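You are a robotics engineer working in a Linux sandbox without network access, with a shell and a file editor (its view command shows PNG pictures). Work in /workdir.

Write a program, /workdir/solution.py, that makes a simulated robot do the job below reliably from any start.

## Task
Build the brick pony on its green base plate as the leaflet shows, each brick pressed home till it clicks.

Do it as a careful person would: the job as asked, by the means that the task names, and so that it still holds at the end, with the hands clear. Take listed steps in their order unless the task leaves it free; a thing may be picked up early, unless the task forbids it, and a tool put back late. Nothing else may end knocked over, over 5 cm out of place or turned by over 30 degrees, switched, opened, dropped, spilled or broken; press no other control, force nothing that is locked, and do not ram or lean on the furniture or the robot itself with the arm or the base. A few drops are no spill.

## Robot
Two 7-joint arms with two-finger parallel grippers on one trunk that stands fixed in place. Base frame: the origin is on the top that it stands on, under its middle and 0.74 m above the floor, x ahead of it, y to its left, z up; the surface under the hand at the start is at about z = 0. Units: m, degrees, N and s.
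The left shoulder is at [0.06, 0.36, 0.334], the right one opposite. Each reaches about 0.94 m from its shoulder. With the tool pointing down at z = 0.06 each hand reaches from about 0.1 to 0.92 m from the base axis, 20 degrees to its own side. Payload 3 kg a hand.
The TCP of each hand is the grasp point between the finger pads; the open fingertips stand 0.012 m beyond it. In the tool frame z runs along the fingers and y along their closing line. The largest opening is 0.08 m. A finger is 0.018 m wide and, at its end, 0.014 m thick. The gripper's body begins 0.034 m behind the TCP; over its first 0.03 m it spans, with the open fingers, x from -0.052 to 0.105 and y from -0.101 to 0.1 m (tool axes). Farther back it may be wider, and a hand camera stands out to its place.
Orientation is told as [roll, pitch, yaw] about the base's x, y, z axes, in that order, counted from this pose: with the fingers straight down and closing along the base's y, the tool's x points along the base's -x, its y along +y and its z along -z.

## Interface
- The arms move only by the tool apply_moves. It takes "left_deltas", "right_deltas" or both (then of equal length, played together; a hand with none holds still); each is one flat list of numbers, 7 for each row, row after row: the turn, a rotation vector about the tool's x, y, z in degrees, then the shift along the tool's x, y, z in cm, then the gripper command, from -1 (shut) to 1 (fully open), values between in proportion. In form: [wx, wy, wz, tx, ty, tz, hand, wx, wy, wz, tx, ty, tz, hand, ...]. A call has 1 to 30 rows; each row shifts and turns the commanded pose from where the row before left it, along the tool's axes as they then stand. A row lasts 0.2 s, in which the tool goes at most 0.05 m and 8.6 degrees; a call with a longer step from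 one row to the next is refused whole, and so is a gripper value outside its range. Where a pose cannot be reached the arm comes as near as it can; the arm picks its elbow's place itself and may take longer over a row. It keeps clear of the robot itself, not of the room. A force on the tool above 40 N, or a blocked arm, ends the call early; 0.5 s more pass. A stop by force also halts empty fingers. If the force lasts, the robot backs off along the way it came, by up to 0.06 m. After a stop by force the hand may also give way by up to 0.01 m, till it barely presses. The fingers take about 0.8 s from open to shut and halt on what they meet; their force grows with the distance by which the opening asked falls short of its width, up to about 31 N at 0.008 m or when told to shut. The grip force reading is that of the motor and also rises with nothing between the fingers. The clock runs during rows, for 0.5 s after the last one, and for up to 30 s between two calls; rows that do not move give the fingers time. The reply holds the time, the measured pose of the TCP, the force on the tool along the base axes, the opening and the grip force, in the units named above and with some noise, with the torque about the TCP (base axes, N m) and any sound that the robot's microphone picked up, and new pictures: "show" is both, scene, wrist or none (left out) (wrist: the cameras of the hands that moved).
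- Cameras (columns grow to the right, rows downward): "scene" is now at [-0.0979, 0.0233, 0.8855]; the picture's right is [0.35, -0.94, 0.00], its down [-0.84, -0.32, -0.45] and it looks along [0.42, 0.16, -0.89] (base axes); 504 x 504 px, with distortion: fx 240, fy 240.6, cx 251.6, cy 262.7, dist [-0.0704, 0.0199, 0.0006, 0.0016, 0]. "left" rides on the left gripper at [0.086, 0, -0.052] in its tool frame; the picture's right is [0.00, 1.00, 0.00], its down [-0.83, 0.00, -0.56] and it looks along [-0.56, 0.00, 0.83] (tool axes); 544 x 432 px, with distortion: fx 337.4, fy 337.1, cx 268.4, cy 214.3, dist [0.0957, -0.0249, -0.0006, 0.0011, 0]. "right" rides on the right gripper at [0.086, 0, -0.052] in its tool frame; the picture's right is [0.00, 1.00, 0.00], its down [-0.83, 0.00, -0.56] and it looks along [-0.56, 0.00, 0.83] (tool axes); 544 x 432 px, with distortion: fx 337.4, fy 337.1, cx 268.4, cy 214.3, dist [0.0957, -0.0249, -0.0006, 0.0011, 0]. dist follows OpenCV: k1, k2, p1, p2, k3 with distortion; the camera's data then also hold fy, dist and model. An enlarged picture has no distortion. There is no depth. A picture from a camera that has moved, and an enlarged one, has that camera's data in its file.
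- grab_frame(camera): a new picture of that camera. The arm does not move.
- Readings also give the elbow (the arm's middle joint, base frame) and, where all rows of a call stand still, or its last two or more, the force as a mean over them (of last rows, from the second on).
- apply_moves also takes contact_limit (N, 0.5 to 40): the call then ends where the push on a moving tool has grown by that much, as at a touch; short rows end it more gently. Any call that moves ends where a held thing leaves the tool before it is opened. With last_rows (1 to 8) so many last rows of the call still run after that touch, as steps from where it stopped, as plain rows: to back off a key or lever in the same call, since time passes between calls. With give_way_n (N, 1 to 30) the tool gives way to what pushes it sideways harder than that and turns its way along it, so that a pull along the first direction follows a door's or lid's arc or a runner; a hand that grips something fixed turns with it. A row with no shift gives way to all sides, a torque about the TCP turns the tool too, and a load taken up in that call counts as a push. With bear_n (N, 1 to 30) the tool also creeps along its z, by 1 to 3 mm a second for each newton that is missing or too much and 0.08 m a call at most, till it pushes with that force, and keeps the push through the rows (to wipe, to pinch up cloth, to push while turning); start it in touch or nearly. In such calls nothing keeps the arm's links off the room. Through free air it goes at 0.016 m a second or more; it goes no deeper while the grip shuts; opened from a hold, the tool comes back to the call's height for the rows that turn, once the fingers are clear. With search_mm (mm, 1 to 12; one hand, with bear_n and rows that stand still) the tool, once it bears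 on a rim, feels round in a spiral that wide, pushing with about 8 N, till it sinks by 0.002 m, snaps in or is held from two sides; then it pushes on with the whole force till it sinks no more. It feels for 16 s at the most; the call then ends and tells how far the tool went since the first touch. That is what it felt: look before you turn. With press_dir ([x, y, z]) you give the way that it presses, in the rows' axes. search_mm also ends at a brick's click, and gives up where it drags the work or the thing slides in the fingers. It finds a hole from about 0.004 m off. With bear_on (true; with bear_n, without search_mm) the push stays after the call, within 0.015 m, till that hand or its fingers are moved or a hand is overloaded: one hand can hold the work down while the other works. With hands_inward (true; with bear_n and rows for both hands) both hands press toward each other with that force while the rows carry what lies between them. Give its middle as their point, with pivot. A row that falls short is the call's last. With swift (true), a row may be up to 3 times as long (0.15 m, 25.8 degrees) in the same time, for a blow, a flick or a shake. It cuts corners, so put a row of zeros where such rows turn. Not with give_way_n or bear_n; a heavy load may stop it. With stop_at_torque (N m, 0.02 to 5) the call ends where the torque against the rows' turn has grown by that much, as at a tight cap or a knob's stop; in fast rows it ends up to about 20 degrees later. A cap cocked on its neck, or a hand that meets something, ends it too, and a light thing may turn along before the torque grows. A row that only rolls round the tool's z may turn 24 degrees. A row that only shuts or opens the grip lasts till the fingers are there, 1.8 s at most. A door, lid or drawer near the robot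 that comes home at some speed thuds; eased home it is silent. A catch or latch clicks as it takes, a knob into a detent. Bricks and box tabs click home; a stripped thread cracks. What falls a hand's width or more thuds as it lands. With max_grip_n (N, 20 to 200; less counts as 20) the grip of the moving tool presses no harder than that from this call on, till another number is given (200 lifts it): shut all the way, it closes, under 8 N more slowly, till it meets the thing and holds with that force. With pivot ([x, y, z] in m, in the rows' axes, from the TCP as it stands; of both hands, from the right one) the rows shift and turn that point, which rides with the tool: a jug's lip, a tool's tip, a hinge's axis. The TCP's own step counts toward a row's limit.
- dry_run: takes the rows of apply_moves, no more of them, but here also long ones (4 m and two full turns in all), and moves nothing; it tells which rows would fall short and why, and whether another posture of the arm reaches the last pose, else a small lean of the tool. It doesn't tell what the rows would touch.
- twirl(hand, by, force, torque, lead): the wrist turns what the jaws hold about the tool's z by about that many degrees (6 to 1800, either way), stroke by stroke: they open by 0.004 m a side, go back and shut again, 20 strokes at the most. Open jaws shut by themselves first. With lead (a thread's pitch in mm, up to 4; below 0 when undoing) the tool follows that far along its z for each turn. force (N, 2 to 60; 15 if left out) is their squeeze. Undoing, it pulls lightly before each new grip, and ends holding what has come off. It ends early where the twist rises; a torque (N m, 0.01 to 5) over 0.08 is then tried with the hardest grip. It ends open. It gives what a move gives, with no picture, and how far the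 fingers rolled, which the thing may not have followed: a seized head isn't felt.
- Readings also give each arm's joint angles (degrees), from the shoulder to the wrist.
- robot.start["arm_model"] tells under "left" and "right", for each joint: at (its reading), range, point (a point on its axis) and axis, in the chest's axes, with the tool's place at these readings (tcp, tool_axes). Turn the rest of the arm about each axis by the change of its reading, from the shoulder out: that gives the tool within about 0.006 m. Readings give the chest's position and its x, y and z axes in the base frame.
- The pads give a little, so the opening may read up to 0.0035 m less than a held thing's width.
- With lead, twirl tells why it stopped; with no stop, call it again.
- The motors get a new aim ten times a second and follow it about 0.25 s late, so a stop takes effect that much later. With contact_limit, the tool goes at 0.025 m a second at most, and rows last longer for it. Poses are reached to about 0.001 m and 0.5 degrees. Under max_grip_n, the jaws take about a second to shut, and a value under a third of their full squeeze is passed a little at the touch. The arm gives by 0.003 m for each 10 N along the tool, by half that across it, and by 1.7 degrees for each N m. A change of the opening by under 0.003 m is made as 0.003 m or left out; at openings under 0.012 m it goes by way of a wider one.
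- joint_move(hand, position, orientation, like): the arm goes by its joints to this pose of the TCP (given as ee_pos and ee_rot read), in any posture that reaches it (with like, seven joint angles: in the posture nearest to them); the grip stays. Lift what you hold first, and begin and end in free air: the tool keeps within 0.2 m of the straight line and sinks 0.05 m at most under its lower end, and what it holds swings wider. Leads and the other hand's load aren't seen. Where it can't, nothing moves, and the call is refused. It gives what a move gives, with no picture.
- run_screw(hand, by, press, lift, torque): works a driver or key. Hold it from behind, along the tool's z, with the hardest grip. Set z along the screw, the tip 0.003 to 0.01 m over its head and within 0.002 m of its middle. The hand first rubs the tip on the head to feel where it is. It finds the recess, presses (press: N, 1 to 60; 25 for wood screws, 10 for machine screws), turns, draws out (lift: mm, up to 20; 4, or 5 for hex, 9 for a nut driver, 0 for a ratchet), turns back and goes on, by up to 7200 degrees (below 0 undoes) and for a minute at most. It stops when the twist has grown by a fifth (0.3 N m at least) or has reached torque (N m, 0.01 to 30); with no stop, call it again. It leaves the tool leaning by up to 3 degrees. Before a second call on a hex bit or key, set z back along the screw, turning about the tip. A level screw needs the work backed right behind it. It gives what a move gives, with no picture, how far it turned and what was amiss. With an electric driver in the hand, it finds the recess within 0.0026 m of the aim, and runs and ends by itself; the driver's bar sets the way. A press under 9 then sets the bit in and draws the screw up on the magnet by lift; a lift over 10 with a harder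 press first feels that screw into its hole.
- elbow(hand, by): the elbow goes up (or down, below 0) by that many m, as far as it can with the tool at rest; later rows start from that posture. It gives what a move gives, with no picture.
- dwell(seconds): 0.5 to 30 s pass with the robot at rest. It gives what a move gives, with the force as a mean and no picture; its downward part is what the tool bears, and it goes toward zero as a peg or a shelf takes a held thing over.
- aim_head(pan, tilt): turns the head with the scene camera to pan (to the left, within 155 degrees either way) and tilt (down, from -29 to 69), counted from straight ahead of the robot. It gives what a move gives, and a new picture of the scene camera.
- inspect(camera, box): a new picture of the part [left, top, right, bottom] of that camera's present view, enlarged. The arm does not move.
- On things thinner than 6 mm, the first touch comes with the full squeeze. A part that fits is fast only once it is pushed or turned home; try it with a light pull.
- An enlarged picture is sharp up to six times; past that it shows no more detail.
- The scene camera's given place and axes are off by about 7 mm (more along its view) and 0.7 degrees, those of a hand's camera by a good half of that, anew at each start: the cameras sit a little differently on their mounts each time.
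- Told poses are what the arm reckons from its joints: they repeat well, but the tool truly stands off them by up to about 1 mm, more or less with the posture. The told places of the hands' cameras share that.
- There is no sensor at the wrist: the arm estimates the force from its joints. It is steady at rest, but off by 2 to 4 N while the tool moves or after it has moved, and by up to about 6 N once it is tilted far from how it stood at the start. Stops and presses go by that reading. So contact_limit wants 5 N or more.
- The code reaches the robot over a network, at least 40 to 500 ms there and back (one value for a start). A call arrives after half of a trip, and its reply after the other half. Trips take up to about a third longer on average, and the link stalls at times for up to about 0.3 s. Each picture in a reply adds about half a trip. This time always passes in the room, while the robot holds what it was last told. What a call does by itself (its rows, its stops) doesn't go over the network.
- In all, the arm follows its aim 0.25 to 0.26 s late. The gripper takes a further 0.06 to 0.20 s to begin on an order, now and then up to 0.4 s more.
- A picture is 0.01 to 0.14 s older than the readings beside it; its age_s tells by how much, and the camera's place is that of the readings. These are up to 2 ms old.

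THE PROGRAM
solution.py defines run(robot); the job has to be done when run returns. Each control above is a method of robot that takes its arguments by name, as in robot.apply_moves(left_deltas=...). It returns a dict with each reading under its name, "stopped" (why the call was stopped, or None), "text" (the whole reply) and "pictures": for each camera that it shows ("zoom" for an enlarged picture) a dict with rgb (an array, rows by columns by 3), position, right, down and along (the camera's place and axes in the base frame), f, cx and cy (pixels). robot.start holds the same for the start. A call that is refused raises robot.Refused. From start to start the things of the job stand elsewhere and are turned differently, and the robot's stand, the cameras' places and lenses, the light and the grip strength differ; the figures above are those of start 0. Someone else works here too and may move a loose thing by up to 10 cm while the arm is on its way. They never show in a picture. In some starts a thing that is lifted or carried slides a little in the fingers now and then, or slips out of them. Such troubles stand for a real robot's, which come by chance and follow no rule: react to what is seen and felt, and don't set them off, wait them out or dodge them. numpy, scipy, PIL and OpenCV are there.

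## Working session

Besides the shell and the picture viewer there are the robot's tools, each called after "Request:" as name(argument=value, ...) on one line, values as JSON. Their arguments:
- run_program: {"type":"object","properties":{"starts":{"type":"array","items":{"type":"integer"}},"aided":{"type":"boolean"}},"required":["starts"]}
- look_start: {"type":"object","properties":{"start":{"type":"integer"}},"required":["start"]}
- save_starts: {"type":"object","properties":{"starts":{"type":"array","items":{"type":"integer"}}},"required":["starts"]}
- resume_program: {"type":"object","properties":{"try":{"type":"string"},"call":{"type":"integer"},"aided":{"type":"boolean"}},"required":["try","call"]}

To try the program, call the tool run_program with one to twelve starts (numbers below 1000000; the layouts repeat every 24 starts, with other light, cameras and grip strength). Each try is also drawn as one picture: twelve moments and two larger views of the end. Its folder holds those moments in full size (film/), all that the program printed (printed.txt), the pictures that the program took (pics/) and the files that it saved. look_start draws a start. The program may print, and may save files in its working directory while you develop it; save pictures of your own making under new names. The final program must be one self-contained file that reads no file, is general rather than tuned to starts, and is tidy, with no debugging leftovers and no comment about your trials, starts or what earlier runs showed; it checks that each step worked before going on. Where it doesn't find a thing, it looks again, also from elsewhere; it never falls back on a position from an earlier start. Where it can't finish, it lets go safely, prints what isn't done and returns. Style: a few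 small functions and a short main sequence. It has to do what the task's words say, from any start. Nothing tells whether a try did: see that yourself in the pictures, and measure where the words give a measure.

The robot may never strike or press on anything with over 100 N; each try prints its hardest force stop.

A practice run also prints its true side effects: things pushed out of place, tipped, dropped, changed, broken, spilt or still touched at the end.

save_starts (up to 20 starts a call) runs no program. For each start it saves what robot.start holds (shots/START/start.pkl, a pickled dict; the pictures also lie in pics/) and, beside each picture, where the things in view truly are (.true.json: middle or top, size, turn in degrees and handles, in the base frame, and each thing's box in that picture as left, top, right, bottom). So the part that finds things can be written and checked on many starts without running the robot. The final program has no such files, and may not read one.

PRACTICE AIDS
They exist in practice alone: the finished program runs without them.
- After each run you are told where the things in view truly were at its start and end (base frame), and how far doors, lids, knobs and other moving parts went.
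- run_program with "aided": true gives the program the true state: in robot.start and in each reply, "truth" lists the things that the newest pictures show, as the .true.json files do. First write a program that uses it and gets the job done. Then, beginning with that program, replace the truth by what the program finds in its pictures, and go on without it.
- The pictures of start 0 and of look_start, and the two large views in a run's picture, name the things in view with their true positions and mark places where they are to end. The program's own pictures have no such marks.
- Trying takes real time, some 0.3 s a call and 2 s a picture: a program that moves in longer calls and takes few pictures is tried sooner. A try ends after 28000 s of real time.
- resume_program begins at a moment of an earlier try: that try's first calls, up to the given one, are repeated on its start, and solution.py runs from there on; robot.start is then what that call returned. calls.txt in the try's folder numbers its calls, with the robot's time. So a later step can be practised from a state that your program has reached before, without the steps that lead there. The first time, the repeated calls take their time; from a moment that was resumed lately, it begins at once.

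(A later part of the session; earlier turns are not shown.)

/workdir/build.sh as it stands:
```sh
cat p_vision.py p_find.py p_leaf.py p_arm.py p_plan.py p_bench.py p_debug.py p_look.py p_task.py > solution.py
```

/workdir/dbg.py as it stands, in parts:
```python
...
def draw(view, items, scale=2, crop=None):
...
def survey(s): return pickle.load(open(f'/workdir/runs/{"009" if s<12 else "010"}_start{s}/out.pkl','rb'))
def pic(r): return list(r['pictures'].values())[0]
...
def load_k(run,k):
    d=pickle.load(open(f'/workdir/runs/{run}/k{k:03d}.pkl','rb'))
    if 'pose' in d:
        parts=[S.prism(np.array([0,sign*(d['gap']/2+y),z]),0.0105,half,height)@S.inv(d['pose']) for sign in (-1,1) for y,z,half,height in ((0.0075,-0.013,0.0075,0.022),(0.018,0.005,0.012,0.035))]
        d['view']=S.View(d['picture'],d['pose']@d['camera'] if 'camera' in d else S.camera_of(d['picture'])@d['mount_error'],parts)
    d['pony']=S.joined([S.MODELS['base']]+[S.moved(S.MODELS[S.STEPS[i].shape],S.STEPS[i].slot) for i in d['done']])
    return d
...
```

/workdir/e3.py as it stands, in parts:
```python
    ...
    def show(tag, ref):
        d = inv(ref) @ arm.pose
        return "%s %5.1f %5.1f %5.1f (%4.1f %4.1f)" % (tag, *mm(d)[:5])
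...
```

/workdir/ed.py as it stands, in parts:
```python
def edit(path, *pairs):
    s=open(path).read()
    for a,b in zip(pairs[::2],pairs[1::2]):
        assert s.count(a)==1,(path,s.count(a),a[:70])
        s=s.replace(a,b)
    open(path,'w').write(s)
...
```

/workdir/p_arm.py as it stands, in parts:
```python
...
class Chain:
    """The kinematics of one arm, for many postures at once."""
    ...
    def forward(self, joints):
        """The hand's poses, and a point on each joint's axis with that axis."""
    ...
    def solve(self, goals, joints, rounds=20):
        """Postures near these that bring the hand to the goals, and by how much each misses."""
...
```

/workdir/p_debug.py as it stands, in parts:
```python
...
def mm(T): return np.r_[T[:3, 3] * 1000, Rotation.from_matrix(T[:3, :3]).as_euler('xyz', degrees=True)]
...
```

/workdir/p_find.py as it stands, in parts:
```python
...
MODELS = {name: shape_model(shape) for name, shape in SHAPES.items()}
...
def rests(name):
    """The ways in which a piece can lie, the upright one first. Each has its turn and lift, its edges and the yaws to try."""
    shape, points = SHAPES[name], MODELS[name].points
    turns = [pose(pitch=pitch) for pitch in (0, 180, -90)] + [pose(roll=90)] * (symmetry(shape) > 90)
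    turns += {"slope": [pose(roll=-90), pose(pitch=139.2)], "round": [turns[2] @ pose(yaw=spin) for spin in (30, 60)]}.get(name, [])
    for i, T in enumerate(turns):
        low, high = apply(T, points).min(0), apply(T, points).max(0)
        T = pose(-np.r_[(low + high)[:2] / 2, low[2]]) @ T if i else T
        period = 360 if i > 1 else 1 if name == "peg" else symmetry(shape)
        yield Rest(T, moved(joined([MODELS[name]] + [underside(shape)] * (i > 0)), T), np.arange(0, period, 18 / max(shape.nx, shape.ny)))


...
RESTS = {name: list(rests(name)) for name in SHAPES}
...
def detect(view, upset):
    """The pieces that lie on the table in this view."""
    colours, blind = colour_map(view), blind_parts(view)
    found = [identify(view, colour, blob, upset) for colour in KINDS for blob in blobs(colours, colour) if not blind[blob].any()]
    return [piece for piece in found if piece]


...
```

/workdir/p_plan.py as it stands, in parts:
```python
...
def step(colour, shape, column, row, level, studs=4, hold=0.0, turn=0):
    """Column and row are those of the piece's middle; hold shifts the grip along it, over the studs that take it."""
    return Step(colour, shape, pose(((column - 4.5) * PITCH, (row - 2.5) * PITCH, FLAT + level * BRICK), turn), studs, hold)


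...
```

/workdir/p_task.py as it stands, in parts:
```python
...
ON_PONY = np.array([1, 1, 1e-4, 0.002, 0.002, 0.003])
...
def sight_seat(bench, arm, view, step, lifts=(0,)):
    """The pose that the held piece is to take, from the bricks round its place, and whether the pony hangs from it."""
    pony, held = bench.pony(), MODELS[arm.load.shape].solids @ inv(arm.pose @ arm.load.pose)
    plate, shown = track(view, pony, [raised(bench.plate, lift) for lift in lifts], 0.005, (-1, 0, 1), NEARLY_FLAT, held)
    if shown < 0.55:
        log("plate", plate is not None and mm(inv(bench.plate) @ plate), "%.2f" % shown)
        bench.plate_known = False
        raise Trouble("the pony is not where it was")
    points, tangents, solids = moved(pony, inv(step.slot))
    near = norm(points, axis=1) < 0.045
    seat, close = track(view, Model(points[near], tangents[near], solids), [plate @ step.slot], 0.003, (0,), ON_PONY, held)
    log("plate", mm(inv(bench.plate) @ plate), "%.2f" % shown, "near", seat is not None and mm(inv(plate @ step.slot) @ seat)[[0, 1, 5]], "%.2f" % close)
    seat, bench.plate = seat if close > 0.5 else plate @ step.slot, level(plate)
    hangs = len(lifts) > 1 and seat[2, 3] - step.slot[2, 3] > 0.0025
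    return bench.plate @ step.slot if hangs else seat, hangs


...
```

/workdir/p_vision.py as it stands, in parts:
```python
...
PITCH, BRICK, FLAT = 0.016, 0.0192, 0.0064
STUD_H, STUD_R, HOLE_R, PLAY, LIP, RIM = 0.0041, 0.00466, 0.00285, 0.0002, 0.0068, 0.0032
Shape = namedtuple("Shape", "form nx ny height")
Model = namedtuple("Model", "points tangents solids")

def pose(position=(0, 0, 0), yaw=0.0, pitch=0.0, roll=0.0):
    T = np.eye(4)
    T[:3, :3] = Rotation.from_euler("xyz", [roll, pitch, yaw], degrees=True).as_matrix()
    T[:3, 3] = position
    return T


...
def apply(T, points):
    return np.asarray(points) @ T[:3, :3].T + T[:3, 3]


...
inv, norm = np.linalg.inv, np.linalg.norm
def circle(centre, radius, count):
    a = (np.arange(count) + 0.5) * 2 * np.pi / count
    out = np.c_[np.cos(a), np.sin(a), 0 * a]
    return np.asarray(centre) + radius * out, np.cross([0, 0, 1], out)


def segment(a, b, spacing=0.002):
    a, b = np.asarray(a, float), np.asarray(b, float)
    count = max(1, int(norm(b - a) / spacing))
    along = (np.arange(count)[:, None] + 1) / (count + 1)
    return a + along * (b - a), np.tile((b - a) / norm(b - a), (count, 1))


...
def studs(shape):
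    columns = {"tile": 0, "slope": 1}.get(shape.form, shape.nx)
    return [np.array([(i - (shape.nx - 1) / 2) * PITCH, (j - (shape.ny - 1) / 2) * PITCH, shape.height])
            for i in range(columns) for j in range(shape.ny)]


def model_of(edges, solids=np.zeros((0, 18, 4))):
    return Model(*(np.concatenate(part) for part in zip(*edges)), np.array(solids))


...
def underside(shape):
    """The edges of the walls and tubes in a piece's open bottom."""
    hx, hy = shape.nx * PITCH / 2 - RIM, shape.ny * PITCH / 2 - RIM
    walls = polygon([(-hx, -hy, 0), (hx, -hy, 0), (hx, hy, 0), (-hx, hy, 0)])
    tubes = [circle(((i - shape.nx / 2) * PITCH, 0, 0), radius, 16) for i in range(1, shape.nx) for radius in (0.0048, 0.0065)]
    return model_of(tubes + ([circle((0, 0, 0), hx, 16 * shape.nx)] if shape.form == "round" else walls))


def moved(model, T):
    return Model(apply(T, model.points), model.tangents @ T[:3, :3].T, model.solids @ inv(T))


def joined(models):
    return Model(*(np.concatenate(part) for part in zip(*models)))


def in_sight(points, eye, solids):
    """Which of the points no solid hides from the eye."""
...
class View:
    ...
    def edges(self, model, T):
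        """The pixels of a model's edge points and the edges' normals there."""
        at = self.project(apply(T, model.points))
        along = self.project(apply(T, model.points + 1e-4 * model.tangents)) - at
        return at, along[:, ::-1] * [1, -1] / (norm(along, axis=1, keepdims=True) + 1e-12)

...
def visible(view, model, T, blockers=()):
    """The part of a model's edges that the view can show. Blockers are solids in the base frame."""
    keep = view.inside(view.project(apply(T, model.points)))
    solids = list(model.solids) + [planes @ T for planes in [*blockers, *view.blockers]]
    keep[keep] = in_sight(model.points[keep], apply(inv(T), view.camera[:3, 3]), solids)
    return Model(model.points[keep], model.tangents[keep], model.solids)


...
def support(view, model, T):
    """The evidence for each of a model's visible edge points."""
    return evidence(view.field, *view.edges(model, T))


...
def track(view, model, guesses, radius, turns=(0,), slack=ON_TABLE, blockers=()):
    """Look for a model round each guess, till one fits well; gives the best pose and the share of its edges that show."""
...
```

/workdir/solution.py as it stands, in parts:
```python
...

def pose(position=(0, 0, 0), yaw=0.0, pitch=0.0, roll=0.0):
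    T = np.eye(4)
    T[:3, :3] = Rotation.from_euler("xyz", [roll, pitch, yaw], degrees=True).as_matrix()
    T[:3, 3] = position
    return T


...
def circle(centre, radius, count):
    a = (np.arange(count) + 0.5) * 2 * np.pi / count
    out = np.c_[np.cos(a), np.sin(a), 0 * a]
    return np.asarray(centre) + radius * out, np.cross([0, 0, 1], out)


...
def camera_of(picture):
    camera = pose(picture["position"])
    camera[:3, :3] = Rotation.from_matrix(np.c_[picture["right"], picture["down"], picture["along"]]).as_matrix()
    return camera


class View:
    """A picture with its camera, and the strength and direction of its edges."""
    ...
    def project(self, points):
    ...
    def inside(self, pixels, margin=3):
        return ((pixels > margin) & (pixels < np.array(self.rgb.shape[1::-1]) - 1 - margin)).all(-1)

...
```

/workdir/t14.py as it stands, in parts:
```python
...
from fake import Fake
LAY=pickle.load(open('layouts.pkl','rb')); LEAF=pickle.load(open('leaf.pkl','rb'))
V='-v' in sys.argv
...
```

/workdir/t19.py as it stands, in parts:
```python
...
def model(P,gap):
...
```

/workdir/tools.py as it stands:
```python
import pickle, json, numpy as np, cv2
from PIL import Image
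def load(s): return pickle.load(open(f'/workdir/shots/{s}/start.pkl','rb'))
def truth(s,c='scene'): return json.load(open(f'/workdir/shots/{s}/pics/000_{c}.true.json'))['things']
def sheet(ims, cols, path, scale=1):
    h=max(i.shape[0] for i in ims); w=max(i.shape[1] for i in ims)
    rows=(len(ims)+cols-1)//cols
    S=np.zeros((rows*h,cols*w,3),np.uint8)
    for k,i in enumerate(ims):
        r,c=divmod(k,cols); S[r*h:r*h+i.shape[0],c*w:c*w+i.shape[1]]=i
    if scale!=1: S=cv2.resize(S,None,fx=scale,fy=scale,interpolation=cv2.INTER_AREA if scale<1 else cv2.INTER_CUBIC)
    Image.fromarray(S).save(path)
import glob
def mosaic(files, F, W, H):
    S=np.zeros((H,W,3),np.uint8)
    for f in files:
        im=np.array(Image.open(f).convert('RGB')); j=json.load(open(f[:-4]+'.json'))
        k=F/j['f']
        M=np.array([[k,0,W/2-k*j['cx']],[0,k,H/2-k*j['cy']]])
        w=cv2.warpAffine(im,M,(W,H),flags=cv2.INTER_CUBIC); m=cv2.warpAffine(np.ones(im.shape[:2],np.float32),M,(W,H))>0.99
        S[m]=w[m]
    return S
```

```bash
cd /workdir && export OMP_NUM_THREADS=1 && cat fake.py | head -60; python - <<'E'
import pickle, numpy as np, solution as S
np.set_printoptions(suppress=True,precision=3,linewidth=160)
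st=pickle.load(open('shots/9/start.pkl','rb'))
c=S.Chain(st,'left')
d=pickle.load(open(f'runs/022_start9/k138.pkl','rb'))
H=d['pose']@S.pose((0,0,-0.04))
for q in ([-18.6,-45.2,114.7,164.2,54.9,23.6,73.8],[0,40,0,120,0,70,0]):
    j,m=c.solve(H[None],np.radians([q]),60)
    print(np.degrees(j).round(),m); print(c.forward(j)[1][0][[1,3,5]])
print(np.degrees(c.limits))
E
```

```text
"""A kinematic stand-in for the robot, for checking the planner offline."""
import numpy as np
from tools import load
class Fake:
    class Refused(Exception): pass
    def __init__(s,S,n):
        s.S=S; s.start=load(n); s.state=dict(s.start); s.ch={k:S.Chain(s.start,k) for k in ('left','right')}
    def set(s,k,H,q):
        S=s.S; q=q*[1,1,0.85,1,1,1,1]; q,m=s.ch[k].solve(H[None],q[None]); H=s.ch[k].forward(q)[0][0]
        s.state[k+'_ee_pos']=H[:3,3]; s.state[k+'_ee_rot']=S.Rotation.from_matrix(H[:3,:3]).as_euler('xyz',degrees=True); s.state[k+'_joint angles']=np.degrees(q[0])
    def apply_moves(s,**kw):
        S=s.S; k='left' if 'left_deltas' in kw else 'right'; H=S.pose(s.state[k+'_ee_pos'],*s.state[k+'_ee_rot'][::-1])
        for r in np.reshape(kw[k+'_deltas'],(-1,7)):
            assert np.linalg.norm(r[:3])<8.6 and np.linalg.norm(r[3:6])<5,r
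            H=H@S.nudge(np.r_[r[3:6]/100*S.TO_TOOL,np.radians(r[:3])*S.TO_TOOL]); s.set(k,H,np.radians(s.state[k+'_joint angles'])); s.state['t']+=0.2
        s.state[k+'_finger_gap']=(r[6]+1)*0.04; s.state['t']+=0.5
        return dict(s.state)
    def dry_run(s,**kw):
        assert len(list(kw.values())[0])<=210; return {'text':'ok'}
[[-142.  -49.  130.  113.   44.   94.  -10.]] [0.]
[[0.06  0.36  0.334]
 [0.314 0.244 0.504]
 [0.58  0.413 0.269]]
[[ -8.  33.  -2. 116.  18.  78.  10.]] [0.]
[[0.06  0.36  0.334]
 [0.298 0.394 0.555]
 [0.564 0.44  0.269]]
[[-164.  -99. -164.    6. -164.  -33. -209.]
 [ 164.   99.  164.  174.  164.  179.  119.]]
```

View /workdir/runs/022_start9/film.png

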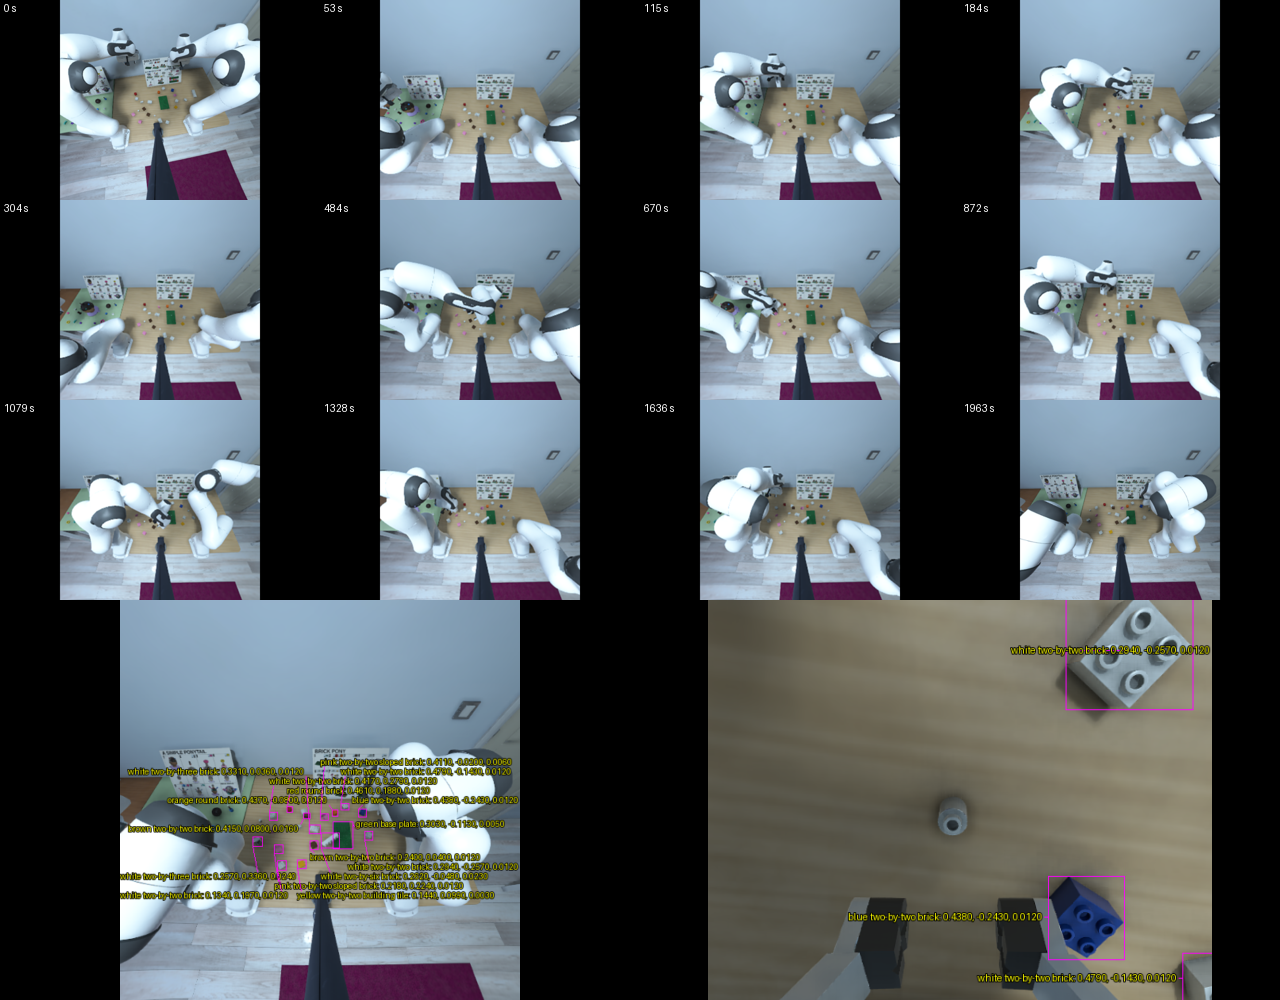

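```bash
cd /workdir && export OMP_NUM_THREADS=1 && python - <<'E'
from dbg import *
from tools import sheet
ims=[]
for s in range(24):
    p=pic(survey(s)[1]); im=cv2.resize(p['rgb'],(330,330),interpolation=cv2.INTER_AREA)[60:270].copy(); cv2.putText(im,str(s),(5,20),0,0.7,(255,0,0),2); ims.append(im)
print(p['rgb'].shape, p['f'])
sheet(ims,5,'v/show.png')
E
```

```text
(504, 504, 3) 505.4
```

View /workdir/v/show.png

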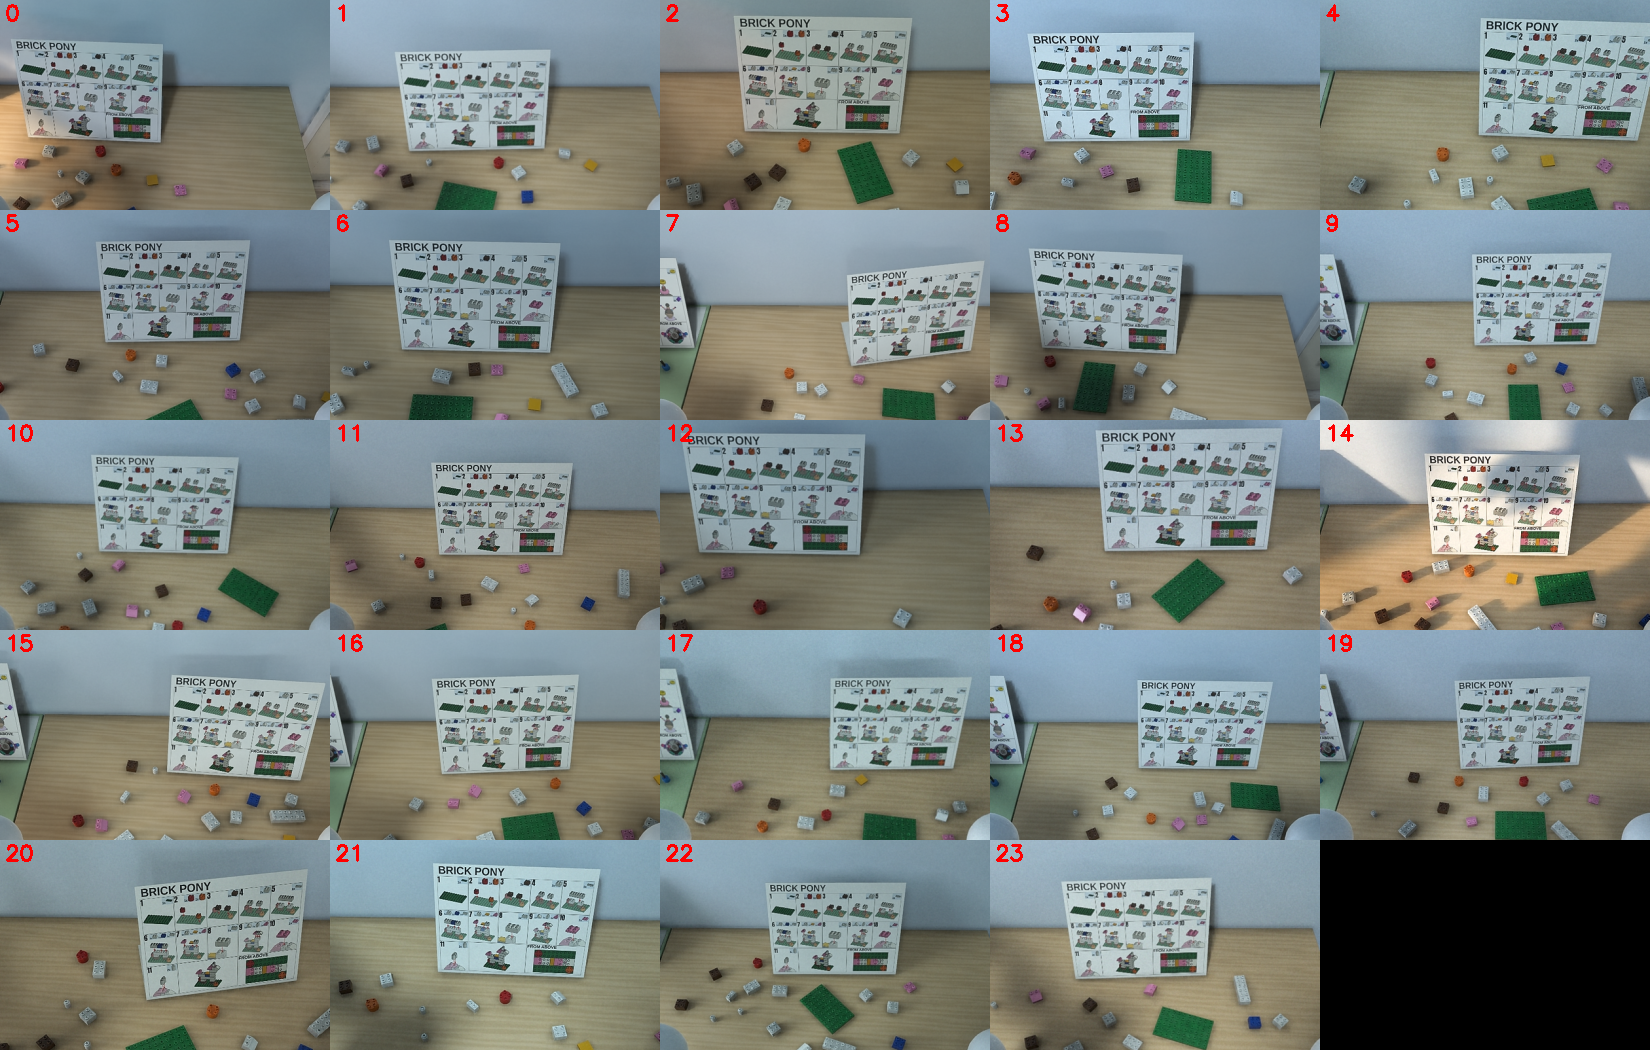

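```bash
cd /workdir && export OMP_NUM_THREADS=1 && python - <<'E'
from dbg import *
from tools import sheet
import solution as S
ims=[]
for s in (15,9,18):
    o=survey(s)
    for i in (2,3):
        p=pic(o[i]); v=S.View(p,S.camera_of(p)); im=p['rgb'].copy()
        for x in np.arange(0,0.8,0.1):
            for y in np.arange(0.4,1.0,0.1):
                u=v.project(np.array([[x,y,0]]))[0]
                if v.inside(u[None])[0]: cv2.circle(im,tuple(int(a) for a in u),2,(255,0,0),-1); cv2.putText(im,'%.1f,%.1f'%(x,y),tuple(int(a) for a in u),0,0.35,(255,255,0),1)
        ims.append(im); print(s,i,p['position'])
sheet(ims,3,'v/show.png')
L=pickle.load(open('layouts.pkl','rb'))
print(type(L), L[0] if not isinstance(L[0],dict) else L[0].keys())
E
```

```text
15 2 [0.11 0.63 0.36]
15 3 [0.35 0.54 0.36]
9 2 [0.11 0.63 0.36]
9 3 [0.35 0.54 0.36]
18 2 [0.11 0.63 0.36]
18 3 [0.35 0.54 0.36]
<class 'list'> [('white', '2x6', array([[ 0.17, -0.98, -0.  ,  0.19],
       [ 0.98,  0.17, -0.  ,  0.08],
       [ 0.  , -0.  ,  1.  , -0.  ],
       [ 0.  ,  0.  ,  0.  ,  1.  ]])), ('white', '2x3', array([[-0.  , -1.  ,  0.  ,  0.08],
       [ 1.  , -0.  ,  0.  ,  0.52],
       [-0.  ,  0.  ,  1.  , -0.  ],
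       [ 0.  ,  0.  ,  0.  ,  1.  ]])), ('white', '2x2', array([[ 0.68, -0.74,  0.  ,  0.2 ],
       [ 0.74,  0.68,  0.  , -0.2 ],
       [-0.  ,  0.  ,  1.  ,  0.  ],
       [ 0.  ,  0.  ,  0.  ,  1.  ]])), ('blue', '2x2', array([[ 0.85, -0.53, -0.  ,  0.26],
       [ 0.53,  0.85,  0.  ,  0.09],
       [-0.  , -0.  ,  1.  ,  0.  ],
       [ 0.  ,  0.  ,  0.  ,  1.  ]])), ('white', '2x3', array([[-0.61, -0.79,  0.  ,  0.3 ],
       [ 0.79, -0.61,  0.  ,  0.28],
       [ 0.  ,  0.  ,  1.  , -0.  ],
       [ 0.  ,  0.  ,  0.  ,  1.  ]])), ('white', '2x2', array([[ 0.15, -0.99, -0.  ,  0.46],
       [ 0.99,  0.15, -0.  ,  0.34],
       [ 0.  ,  0.  ,  1.  , -0.  ],
       [ 0.  ,  0.  ,  0.  ,  1.  ]])), ('white', '2x3', array([[ 0.18, -0.98,  0.  ,  0.19],
       [ 0.98,  0.18, -0.  ,  0.1 ],
       [ 0.  ,  0.  ,  1.  , -0.  ],
       [ 0.  ,  0.  ,  0.  ,  1.  ]])), ('pink', 'slope', array([[ 0.41, -0.91, -0.  ,  0.3 ],
       [ 0.91,  0.41, -0.  ,  0.64],
       [ 0.  , -0.  ,  1.  , -0.  ],
       [ 0.  ,  0.  ,  0.  ,  1.  ]])), ('white', 'slope', array([[ 0.72,  0.7 ,  0.  ,  0.11],
       [-0.7 ,  0.72,  0.  , -0.07],
       [-0.  , -0.  ,  1.  ,  0.  ],
       [ 0.  ,  0.  ,  0.  ,  1.  ]])), ('brown', '2x2', array([[ 0.68, -0.73, -0.  ,  0.28],
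       [ 0.73,  0.68,  0.  ,  0.47],
       [-0.  , -0.  ,  1.  , -0.  ],
       [ 0.  ,  0.  ,  0.  ,  1.  ]])), ('white', '2x2', array([[ 0.83, -0.56, -0.  ,  0.16],
       [ 0.56,  0.83, -0.  , -0.01],
       [ 0.  , -0.  ,  1.  , -0.  ],
       [ 0.  ,  0.  ,  0.  ,  1.  ]])), ('white', '2x2', array([[ 0.52, -0.85,  0.  ,  0.37],
       [ 0.85,  0.52,  0.  ,  0.22],
       [-0.  ,  0.  ,  1.  , -0.  ],
       [ 0.  ,  0.  ,  0.  ,  1.  ]])), ('pink', 'plate', array([[ 0.99, -0.15, -0.  ,  0.34],
       [ 0.15,  0.99,  0.  , -0.05],
       [ 0.  , -0.  ,  1.  ,  0.  ],
       [ 0.  ,  0.  ,  0.  ,  1.  ]])), ('brown', '2x2', array([[ 0.53, -0.85, -0.  ,  0.29],
       [ 0.85,  0.53, -0.  ,  0.4 ],
       [ 0.  , -0.  ,  1.  , -0.  ],
       [ 0.  ,  0.  ,  0.  ,  1.  ]])), ('pink', 'slope', array([[ 1.  ,  0.04, -0.  ,  0.43],
       [-0.04,  1.  , -0.  ,  0.42],
       [ 0.  ,  0.  ,  1.  , -0.  ],
       [ 0.  ,  0.  ,  0.  ,  1.  ]])), ('red', 'round', array([[ 0.99, -0.14, -0.  ,  0.46],
       [ 0.14,  0.99,  0.  ,  0.19],
       [ 0.  , -0.  ,  1.  , -0.  ],
       [ 0.  ,  0.  ,  0.  ,  1.  ]])), ('yellow', 'tile', array([[ 0.99, -0.15,  0.  ,  0.37],
       [ 0.15,  0.99, -0.  ,  0.03],
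       [-0.  ,  0.  ,  1.  , -0.  ],
       [ 0.  ,  0.  ,  0.  ,  1.  ]])), ('orange', 'round', array([[ 0.22, -0.98,  0.  ,  0.39],
       [ 0.98,  0.22,  0.  ,  0.13],
       [-0.  ,  0.  ,  1.  , -0.  ],
       [ 0.  ,  0.  ,  0.  ,  1.  ]])), ('white', '1x2', array([[ 0.03, -1.  , -0.  ,  0.38],
       [ 1.  ,  0.03,  0.  ,  0.6 ],
       [ 0.  , -0.  ,  1.  , -0.  ],
       [ 0.  ,  0.  ,  0.  ,  1.  ]])), ('white', 'peg', array([[ 1.  , -0.01, -0.  ,  0.39],
       [ 0.01,  1.  ,  0.  ,  0.3 ],
       [ 0.  , -0.  ,  1.  , -0.  ],
       [ 0.  ,  0.  ,  0.  ,  1.  ]])), ('white', 'peg', array([[ 1.  , -0.01, -0.  ,  0.41],
       [ 0.01,  1.  ,  0.  ,  0.52],
       [ 0.  , -0.  ,  1.  , -0.  ],
       [ 0.  ,  0.  ,  0.  ,  1.  ]]))]
```

View /workdir/v/show.png

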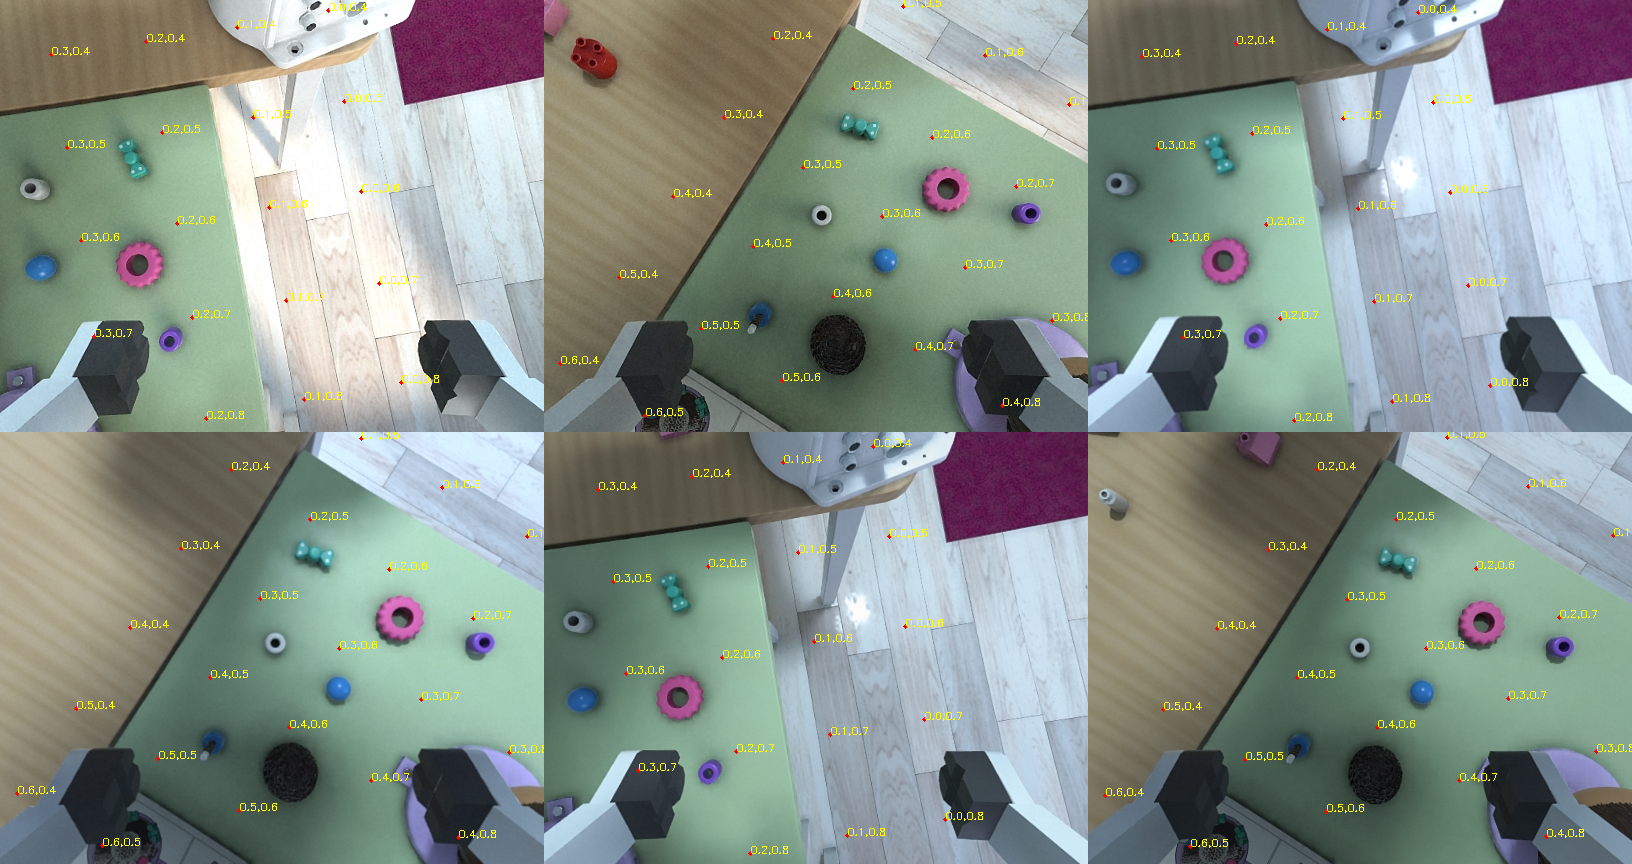

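```bash
cd /workdir && cat t27.py t28.py ed.py; cat t14.py
```

```text
# offline survey on stored survey pictures: pad calibration + plate finding + detection
from dbg import *
import sys,time,json
from fake import Fake
np.set_printoptions(formatter={'float':lambda x:'%5.1f'%x},linewidth=200)
S.log=lambda *a: print('   ',*a) if a[0]=='plate seen' else None
for s in map(int,sys.argv[1:]):
    out=survey(s); b=S.Bench(Fake(S,s)); t=time.time(); print(s)
    for arm,rs in zip(b.arms,(out[2:7],out[7:12])):
        views=[]
        for r in rs:
            p=pic(r); arm.pose=S.camera_of(p)@S.inv(arm.camera); arm.robot.grab_frame=lambda camera:{'pictures':{camera:p}}; S.keep=lambda *a:None
            views.append(arm.look())
        S.calibrate(arm,views)
        for v in views: S.note(b,v)
    tr=[x for x in json.load(open(f'shots/{s}/pics/000_scene.true.json'))['things'] if 'base' in x['name']]
    print('  plate',b.plate is not None and S.mm(b.plate)[[0,1,5]],[(x['centre'],x['yaw']) for x in tr],'loose',len(b.loose),dict(S.missing(b)),'%.0fs'%(time.time()-t),flush=True)
from dbg import *
import sys,time,json
from fake import Fake
np.set_printoptions(formatter={'float':lambda x:'%5.1f'%x},linewidth=200)
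S.log=lambda *a:None
ims=[]
for s in map(int,sys.argv[1:]):
    out=survey(s); b=S.Bench(Fake(S,s)); allv=[]
    for arm,rs in zip(b.arms,(out[2:7],out[7:12])):
        views=[]
        for r in rs:
            p=pic(r); arm.pose=S.camera_of(p)@S.inv(arm.camera); arm.robot.grab_frame=lambda camera:{'pictures':{camera:p}}; S.keep=lambda *a:None
            views.append(arm.look())
        S.calibrate(arm,views); allv+=views
        for v in views: S.note(b,v)
    tr=[x for x in json.load(open(f'shots/{s}/pics/000_scene.true.json'))['things'] if 'base' not in x['name']]
    def crop(c,txt):
        c=np.array(c); vs=sorted(allv,key=lambda v:S.norm(v.project(c[None])[0]-[272,190]))[:2]
        for v in vs:
            at=v.project(c[None])[0]; x,y=int(np.clip(at[0]-45,0,454)),int(np.clip(at[1]-45,0,342))
            im=draw(v,[(at[None],(255,0,0))],3,(x,y,x+90,y+90)).copy(); cv2.putText(im,txt,(2,12),0,0.42,(255,255,0),1); ims.append(im)
    for x in tr:
        near=[p for p in b.loose if S.norm(p.pose[:2,3]-x['centre'][:2])<0.012 and p.colour in x['name']]
        if not near: print(s,'missed',x['name'],x['centre']); crop(x['centre'],'%d miss %s'%(s,x['name'][:22]))
    extra=S.Counter((p.colour,p.shape) for p in b.loose)-S.Counter((q.colour,q.shape) for q in S.STEPS)
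    for k in extra:
        p=min((p for p in b.loose if (p.colour,p.shape)==k),key=lambda p:p.score); print(s,'extra',k,p.pose[:2,3]*1000,p.score); crop(p.pose[:3,3],'%d extra %s %s'%(s,*k))
sheet(ims,6,'v/show.png')
def edit(path, *pairs):
    s=open(path).read()
    for a,b in zip(pairs[::2],pairs[1::2]):
        assert s.count(a)==1,(path,s.count(a),a[:70])
        s=s.replace(a,b)
    open(path,'w').write(s)
def between(path, start, end, new):
    s=open(path).read(); i=s.index(start); j=s.index(end,i) if end else len(s)
    open(path,'w').write(s[:i]+new+s[j:])
# offline planner + router check on a kinematic robot
import solution as S, time, pickle, numpy as np, sys
from fake import Fake
LAY=pickle.load(open('layouts.pkl','rb')); LEAF=pickle.load(open('leaf.pkl','rb'))
V='-v' in sys.argv
def log(*a):
    if a[0] in('fly','TROUBLE') or V and a[0] in ('pick','set down','short','posture'): print('    ',*a,flush=True)
S.log=log
def place(arm,H):
    arm.robot.set(arm.side,H,arm.joints); arm.read(dict(arm.robot.state))
def pick(b,take):
    arm=take.arm; b.failed.append((arm,take.pose@take.hold)); arm.opening=take.opening; log('pick',take.piece.shape,arm.side,S.mm(take.pose@take.hold))
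    b.travel(arm,S.backed(take.pose@take.hold),take.joints); b.failed.pop()
    arm.load=S.replace(take.piece,pose=take.held); b.loose.remove(take.piece); n[0]+=1; arm.opening=S.width(take.piece.shape,S.inv(take.held)); arm.gap=arm.opening
def set_down(b,arm,avoid=()):
    p=arm.load; H,j=S.parking_for(b,arm,p,b.things(steps=S.STEPS)+list(avoid)); b.travel(arm,S.backed(H),j); b.loose.append(S.replace(p,pose=S.level(H@p.pose))); arm.load=None; n[1]+=1
def slide(b,arm,hand,j,shift):
    b.travel(arm,S.backed(hand),j); b.plate=S.pose(shift)@b.plate; arm.move(S.pose(shift)@S.backed(hand)); msg.append('slide %s %s lean %.0f after %d'%(arm.side,shift.round(2),S.mm(hand)[4],n[1]))
def seat(b,arm,step): arm.move(b.plate@step.slot@S.inv(arm.load.pose))
S.pick,S.set_down,S.slide_plate,S.seat_piece=pick,set_down,slide,seat
S.note_leaflet=lambda *a:None; S.scene_picture=lambda b:None
def rec(b):
    for arm in b.arms:
        if arm.load: set_down(b,arm)
S.recover=rec
for s in map(int,[a for a in sys.argv[1:] if a!='-v']):
    b=S.Bench(Fake(S,s)); t=time.time(); n=[0,0]; msg=[]
    b.leaflet=LEAF[s]
    L=LAY[s]; pl=[p for p in L if p[1]=='base']; b.plate=pl[0][2] if pl else S.pose((.072,.21,0),8); b.plate_known=True
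    b.loose=S.merged([S.Found(*p,50) for p in L if p[1]!='base'])
    try:
        S.persist(b,S.place_plate); k=n[1]; S.persist(b,S.clear_round_plate); msg.append('cleared %d'%(n[1]-k))
        for st in S.STEPS:
            if not [p for p in b.loose if (p.colour,p.shape)==(st.colour,st.shape)]: b.done.append(st); continue
            S.persist(b,S.build,st)
    except S.Trouble as e: msg.append('FAILED %s at %d'%(e,len(b.done)))
    print(s,'relays',n[1],msg,'sim %.0f'%b.robot.state['t'],'%.0fs'%(time.time()-t),flush=True)
```

```bash
cd /workdir && export OMP_NUM_THREADS=1 && mkdir -p old22 && cp p_*.py old22/ && python - <<'E'
from ed import *
edit('p_vision.py',
'Model = namedtuple("Model", "points tangents solids")','# Points along edges, with the normal of the surface where that is round, and the solids that hide edges.\nModel = namedtuple("Model", "points tangents normals solids")',
'    return np.asarray(centre) + radius * out, np.cross([0, 0, 1], out)','    return np.asarray(centre) + radius * out, np.cross([0, 0, 1], out), 0 * out',
'def segment(a, b, spacing=0.002):','def segment(a, b, spacing=0.002, normal=(0, 0, 0)):',
'np.tile((b - a) / norm(b - a), (count, 1))\n','np.tile((b - a) / norm(b - a), (count, 1)), np.tile(normal, (count, 1))\n',
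'model.tangents @ T[:3, :3].T, model.solids','model.tangents @ T[:3, :3].T, model.normals @ T[:3, :3].T, model.solids',
'''def moved(model, T):''','''def flanks(shape):
    """Lines up the round sides of a piece and its studs; each shows where the line of sight grazes it."""
    cylinders = [(foot, STUD_R, STUD_H) for foot in studs(shape)]
    cylinders += [(0, shape.nx * PITCH / 2 - 0.00045, shape.height)] * (shape.form == "round")
    return [model_of([segment(foot + radius * out, foot + radius * out + [0, 0, height], 0.0015, out)
                      for out in circle((0, 0, 0), 1, 24)[0]]) for foot, radius, height in cylinders]


def part_of(model, keep):
    return Model(*(values[keep] for values in model[:3]), model.solids)


def moved(model, T):''',
'''    keep = view.inside(view.project(apply(T, model.points)))
    solids = list(model.solids) + [planes @ T for planes in [*blockers, *view.blockers]]
    keep[keep] = in_sight(model.points[keep], apply(inv(T), view.camera[:3, 3]), solids)
    return Model(model.points[keep], model.tangents[keep], model.solids)
''','''    eye = apply(inv(T), view.camera[:3, 3])
    keep = abs((model.normals * (eye - model.points)).sum(1)) < 0.13 * norm(np.cross(model.tangents, eye - model.points), axis=1)
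    keep[keep] = view.inside(view.project(apply(T, model.points[keep])))
    solids = list(model.solids) + [planes @ T for planes in [*blockers, *view.blockers]]
    keep[keep] = in_sight((model.points + 0.0006 * model.normals)[keep], eye, solids)
    return part_of(model, keep)
''')
edit('p_find.py',
'for spin in (30, 60)]','for spin in (22, 45, 68)]',
'moved(joined([MODELS[name]] + [underside(shape)] * (i > 0)), T)','moved(joined([MODELS[name]] + [underside(shape), *flanks(shape)] * (i > 0)), T)')
edit('p_task.py',
'''    points, tangents, solids = moved(pony, inv(step.slot))
    near = norm(points, axis=1) < 0.045
    seat, close = track(view, Model(points[near], tangents[near], solids), [plate @ step.slot], 0.003, (0,), ON_PONY, held)
''','''    near = moved(pony, inv(step.slot))
    seat, close = track(view, part_of(near, norm(near.points, axis=1) < 0.045), [plate @ step.slot], 0.003, (0,), ON_PONY, held)
''')
E
sh build.sh; cat > t34.py <<'E'
# overlay of detections of tumbled pieces: python t34.py run:k:colour:shape ...
from dbg import *
import sys,time
S.log=lambda *a:None
ims=[]
for a in sys.argv[1:]:
    run,k,col,shape=a.split(':'); d=load_k(run,int(k)); v=d['view']; t=time.time()
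    found=[p for p in S.detect(v,{(col,shape)}) if p.colour==col and p.shape==shape and p.rest]
    if not found: print(a,'none'); ims.append(cv2.resize(v.rgb,(400,400))); continue
    p=max(found,key=lambda p:p.score); rest,model,_=S.RESTS[shape][p.rest]; T=p.pose@S.inv(rest)
    seen=S.visible(v,model,T); at,_=v.edges(seen,T); votes=S.support(v,seen,T)
    print(a,p.rest,S.mm(p.pose).round(),'score %.0f mean %.2f n %d'%(p.score,votes.mean(),len(votes)),'%.1fs'%(time.time()-t))
    c=at.mean(0); x,y=int(np.clip(c[0]-66,0,544-133)),int(np.clip(c[1]-66,0,432-133))
    im=draw(v,[(at[votes>0.4],(0,255,0)),(at[votes<=0.4],(255,0,0))],3,(x,y,x+133,y+133)); im=cv2.resize(im,(400,400)); cv2.putText(im,a[4:],(2,12),0,0.45,(255,255,0),1); ims.append(im)
sheet(ims,4,'v/show.png')
E
python t34.py 022_start22:58:white:peg 022_start22:59:white:peg 022_start19:71:white:peg 022_start19:72:white:peg 022_start22:37:yellow:tile 022_start22:38:yellow:tile 022_start22:48:yellow:tile 022_start22:100:red:round 022_start19:30:orange:round 022_start19:31:orange:round 022_start19:94:brown:2x2 022_start9:52:pink:plate
```

```text
022_start22:58:white:peg 2 [247. 327.   7. 166. -90.   0.] score 29 mean 0.78 n 87 1.0s
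022_start22:59:white:peg 2 [247. 327.   7. 167. -90.   0.] score 28 mean 0.78 n 83 0.9s
022_start19:71:white:peg 2 [337.  22.   7. 105. -90.   0.] score 26 mean 0.77 n 82 0.5s
022_start19:72:white:peg 2 [339.  22.   7. 101. -90.   0.] score 11 mean 0.67 n 86 0.3s
022_start22:37:yellow:tile 2 [209. 240.  16.   7. -90.   0.] score 18 mean 0.69 n 163 0.9s
022_start22:38:yellow:tile 2 [204. 240.  16.   7. -90.   0.] score 79 mean 0.88 n 180 0.2s
022_start22:48:yellow:tile 2 [ 197.  238.   16. -172.  -90.    0.] score 42 mean 0.70 n 180 0.8s
022_start22:100:red:round 3 [ 122. -175.   16.  -90.  -68.   39.] score 34 mean 0.62 n 189 0.5s
022_start19:30:orange:round none
022_start19:31:orange:round none
022_start19:94:brown:2x2 none
022_start9:52:pink:plate 2 [324. 264.  16.  49. -90.   0.] score 34 mean 0.61 n 187 0.8s<sys>:0: UserWarning: Gimbal lock detected. Setting third angle to zero since it is not possible to uniquely determine all angles.
```

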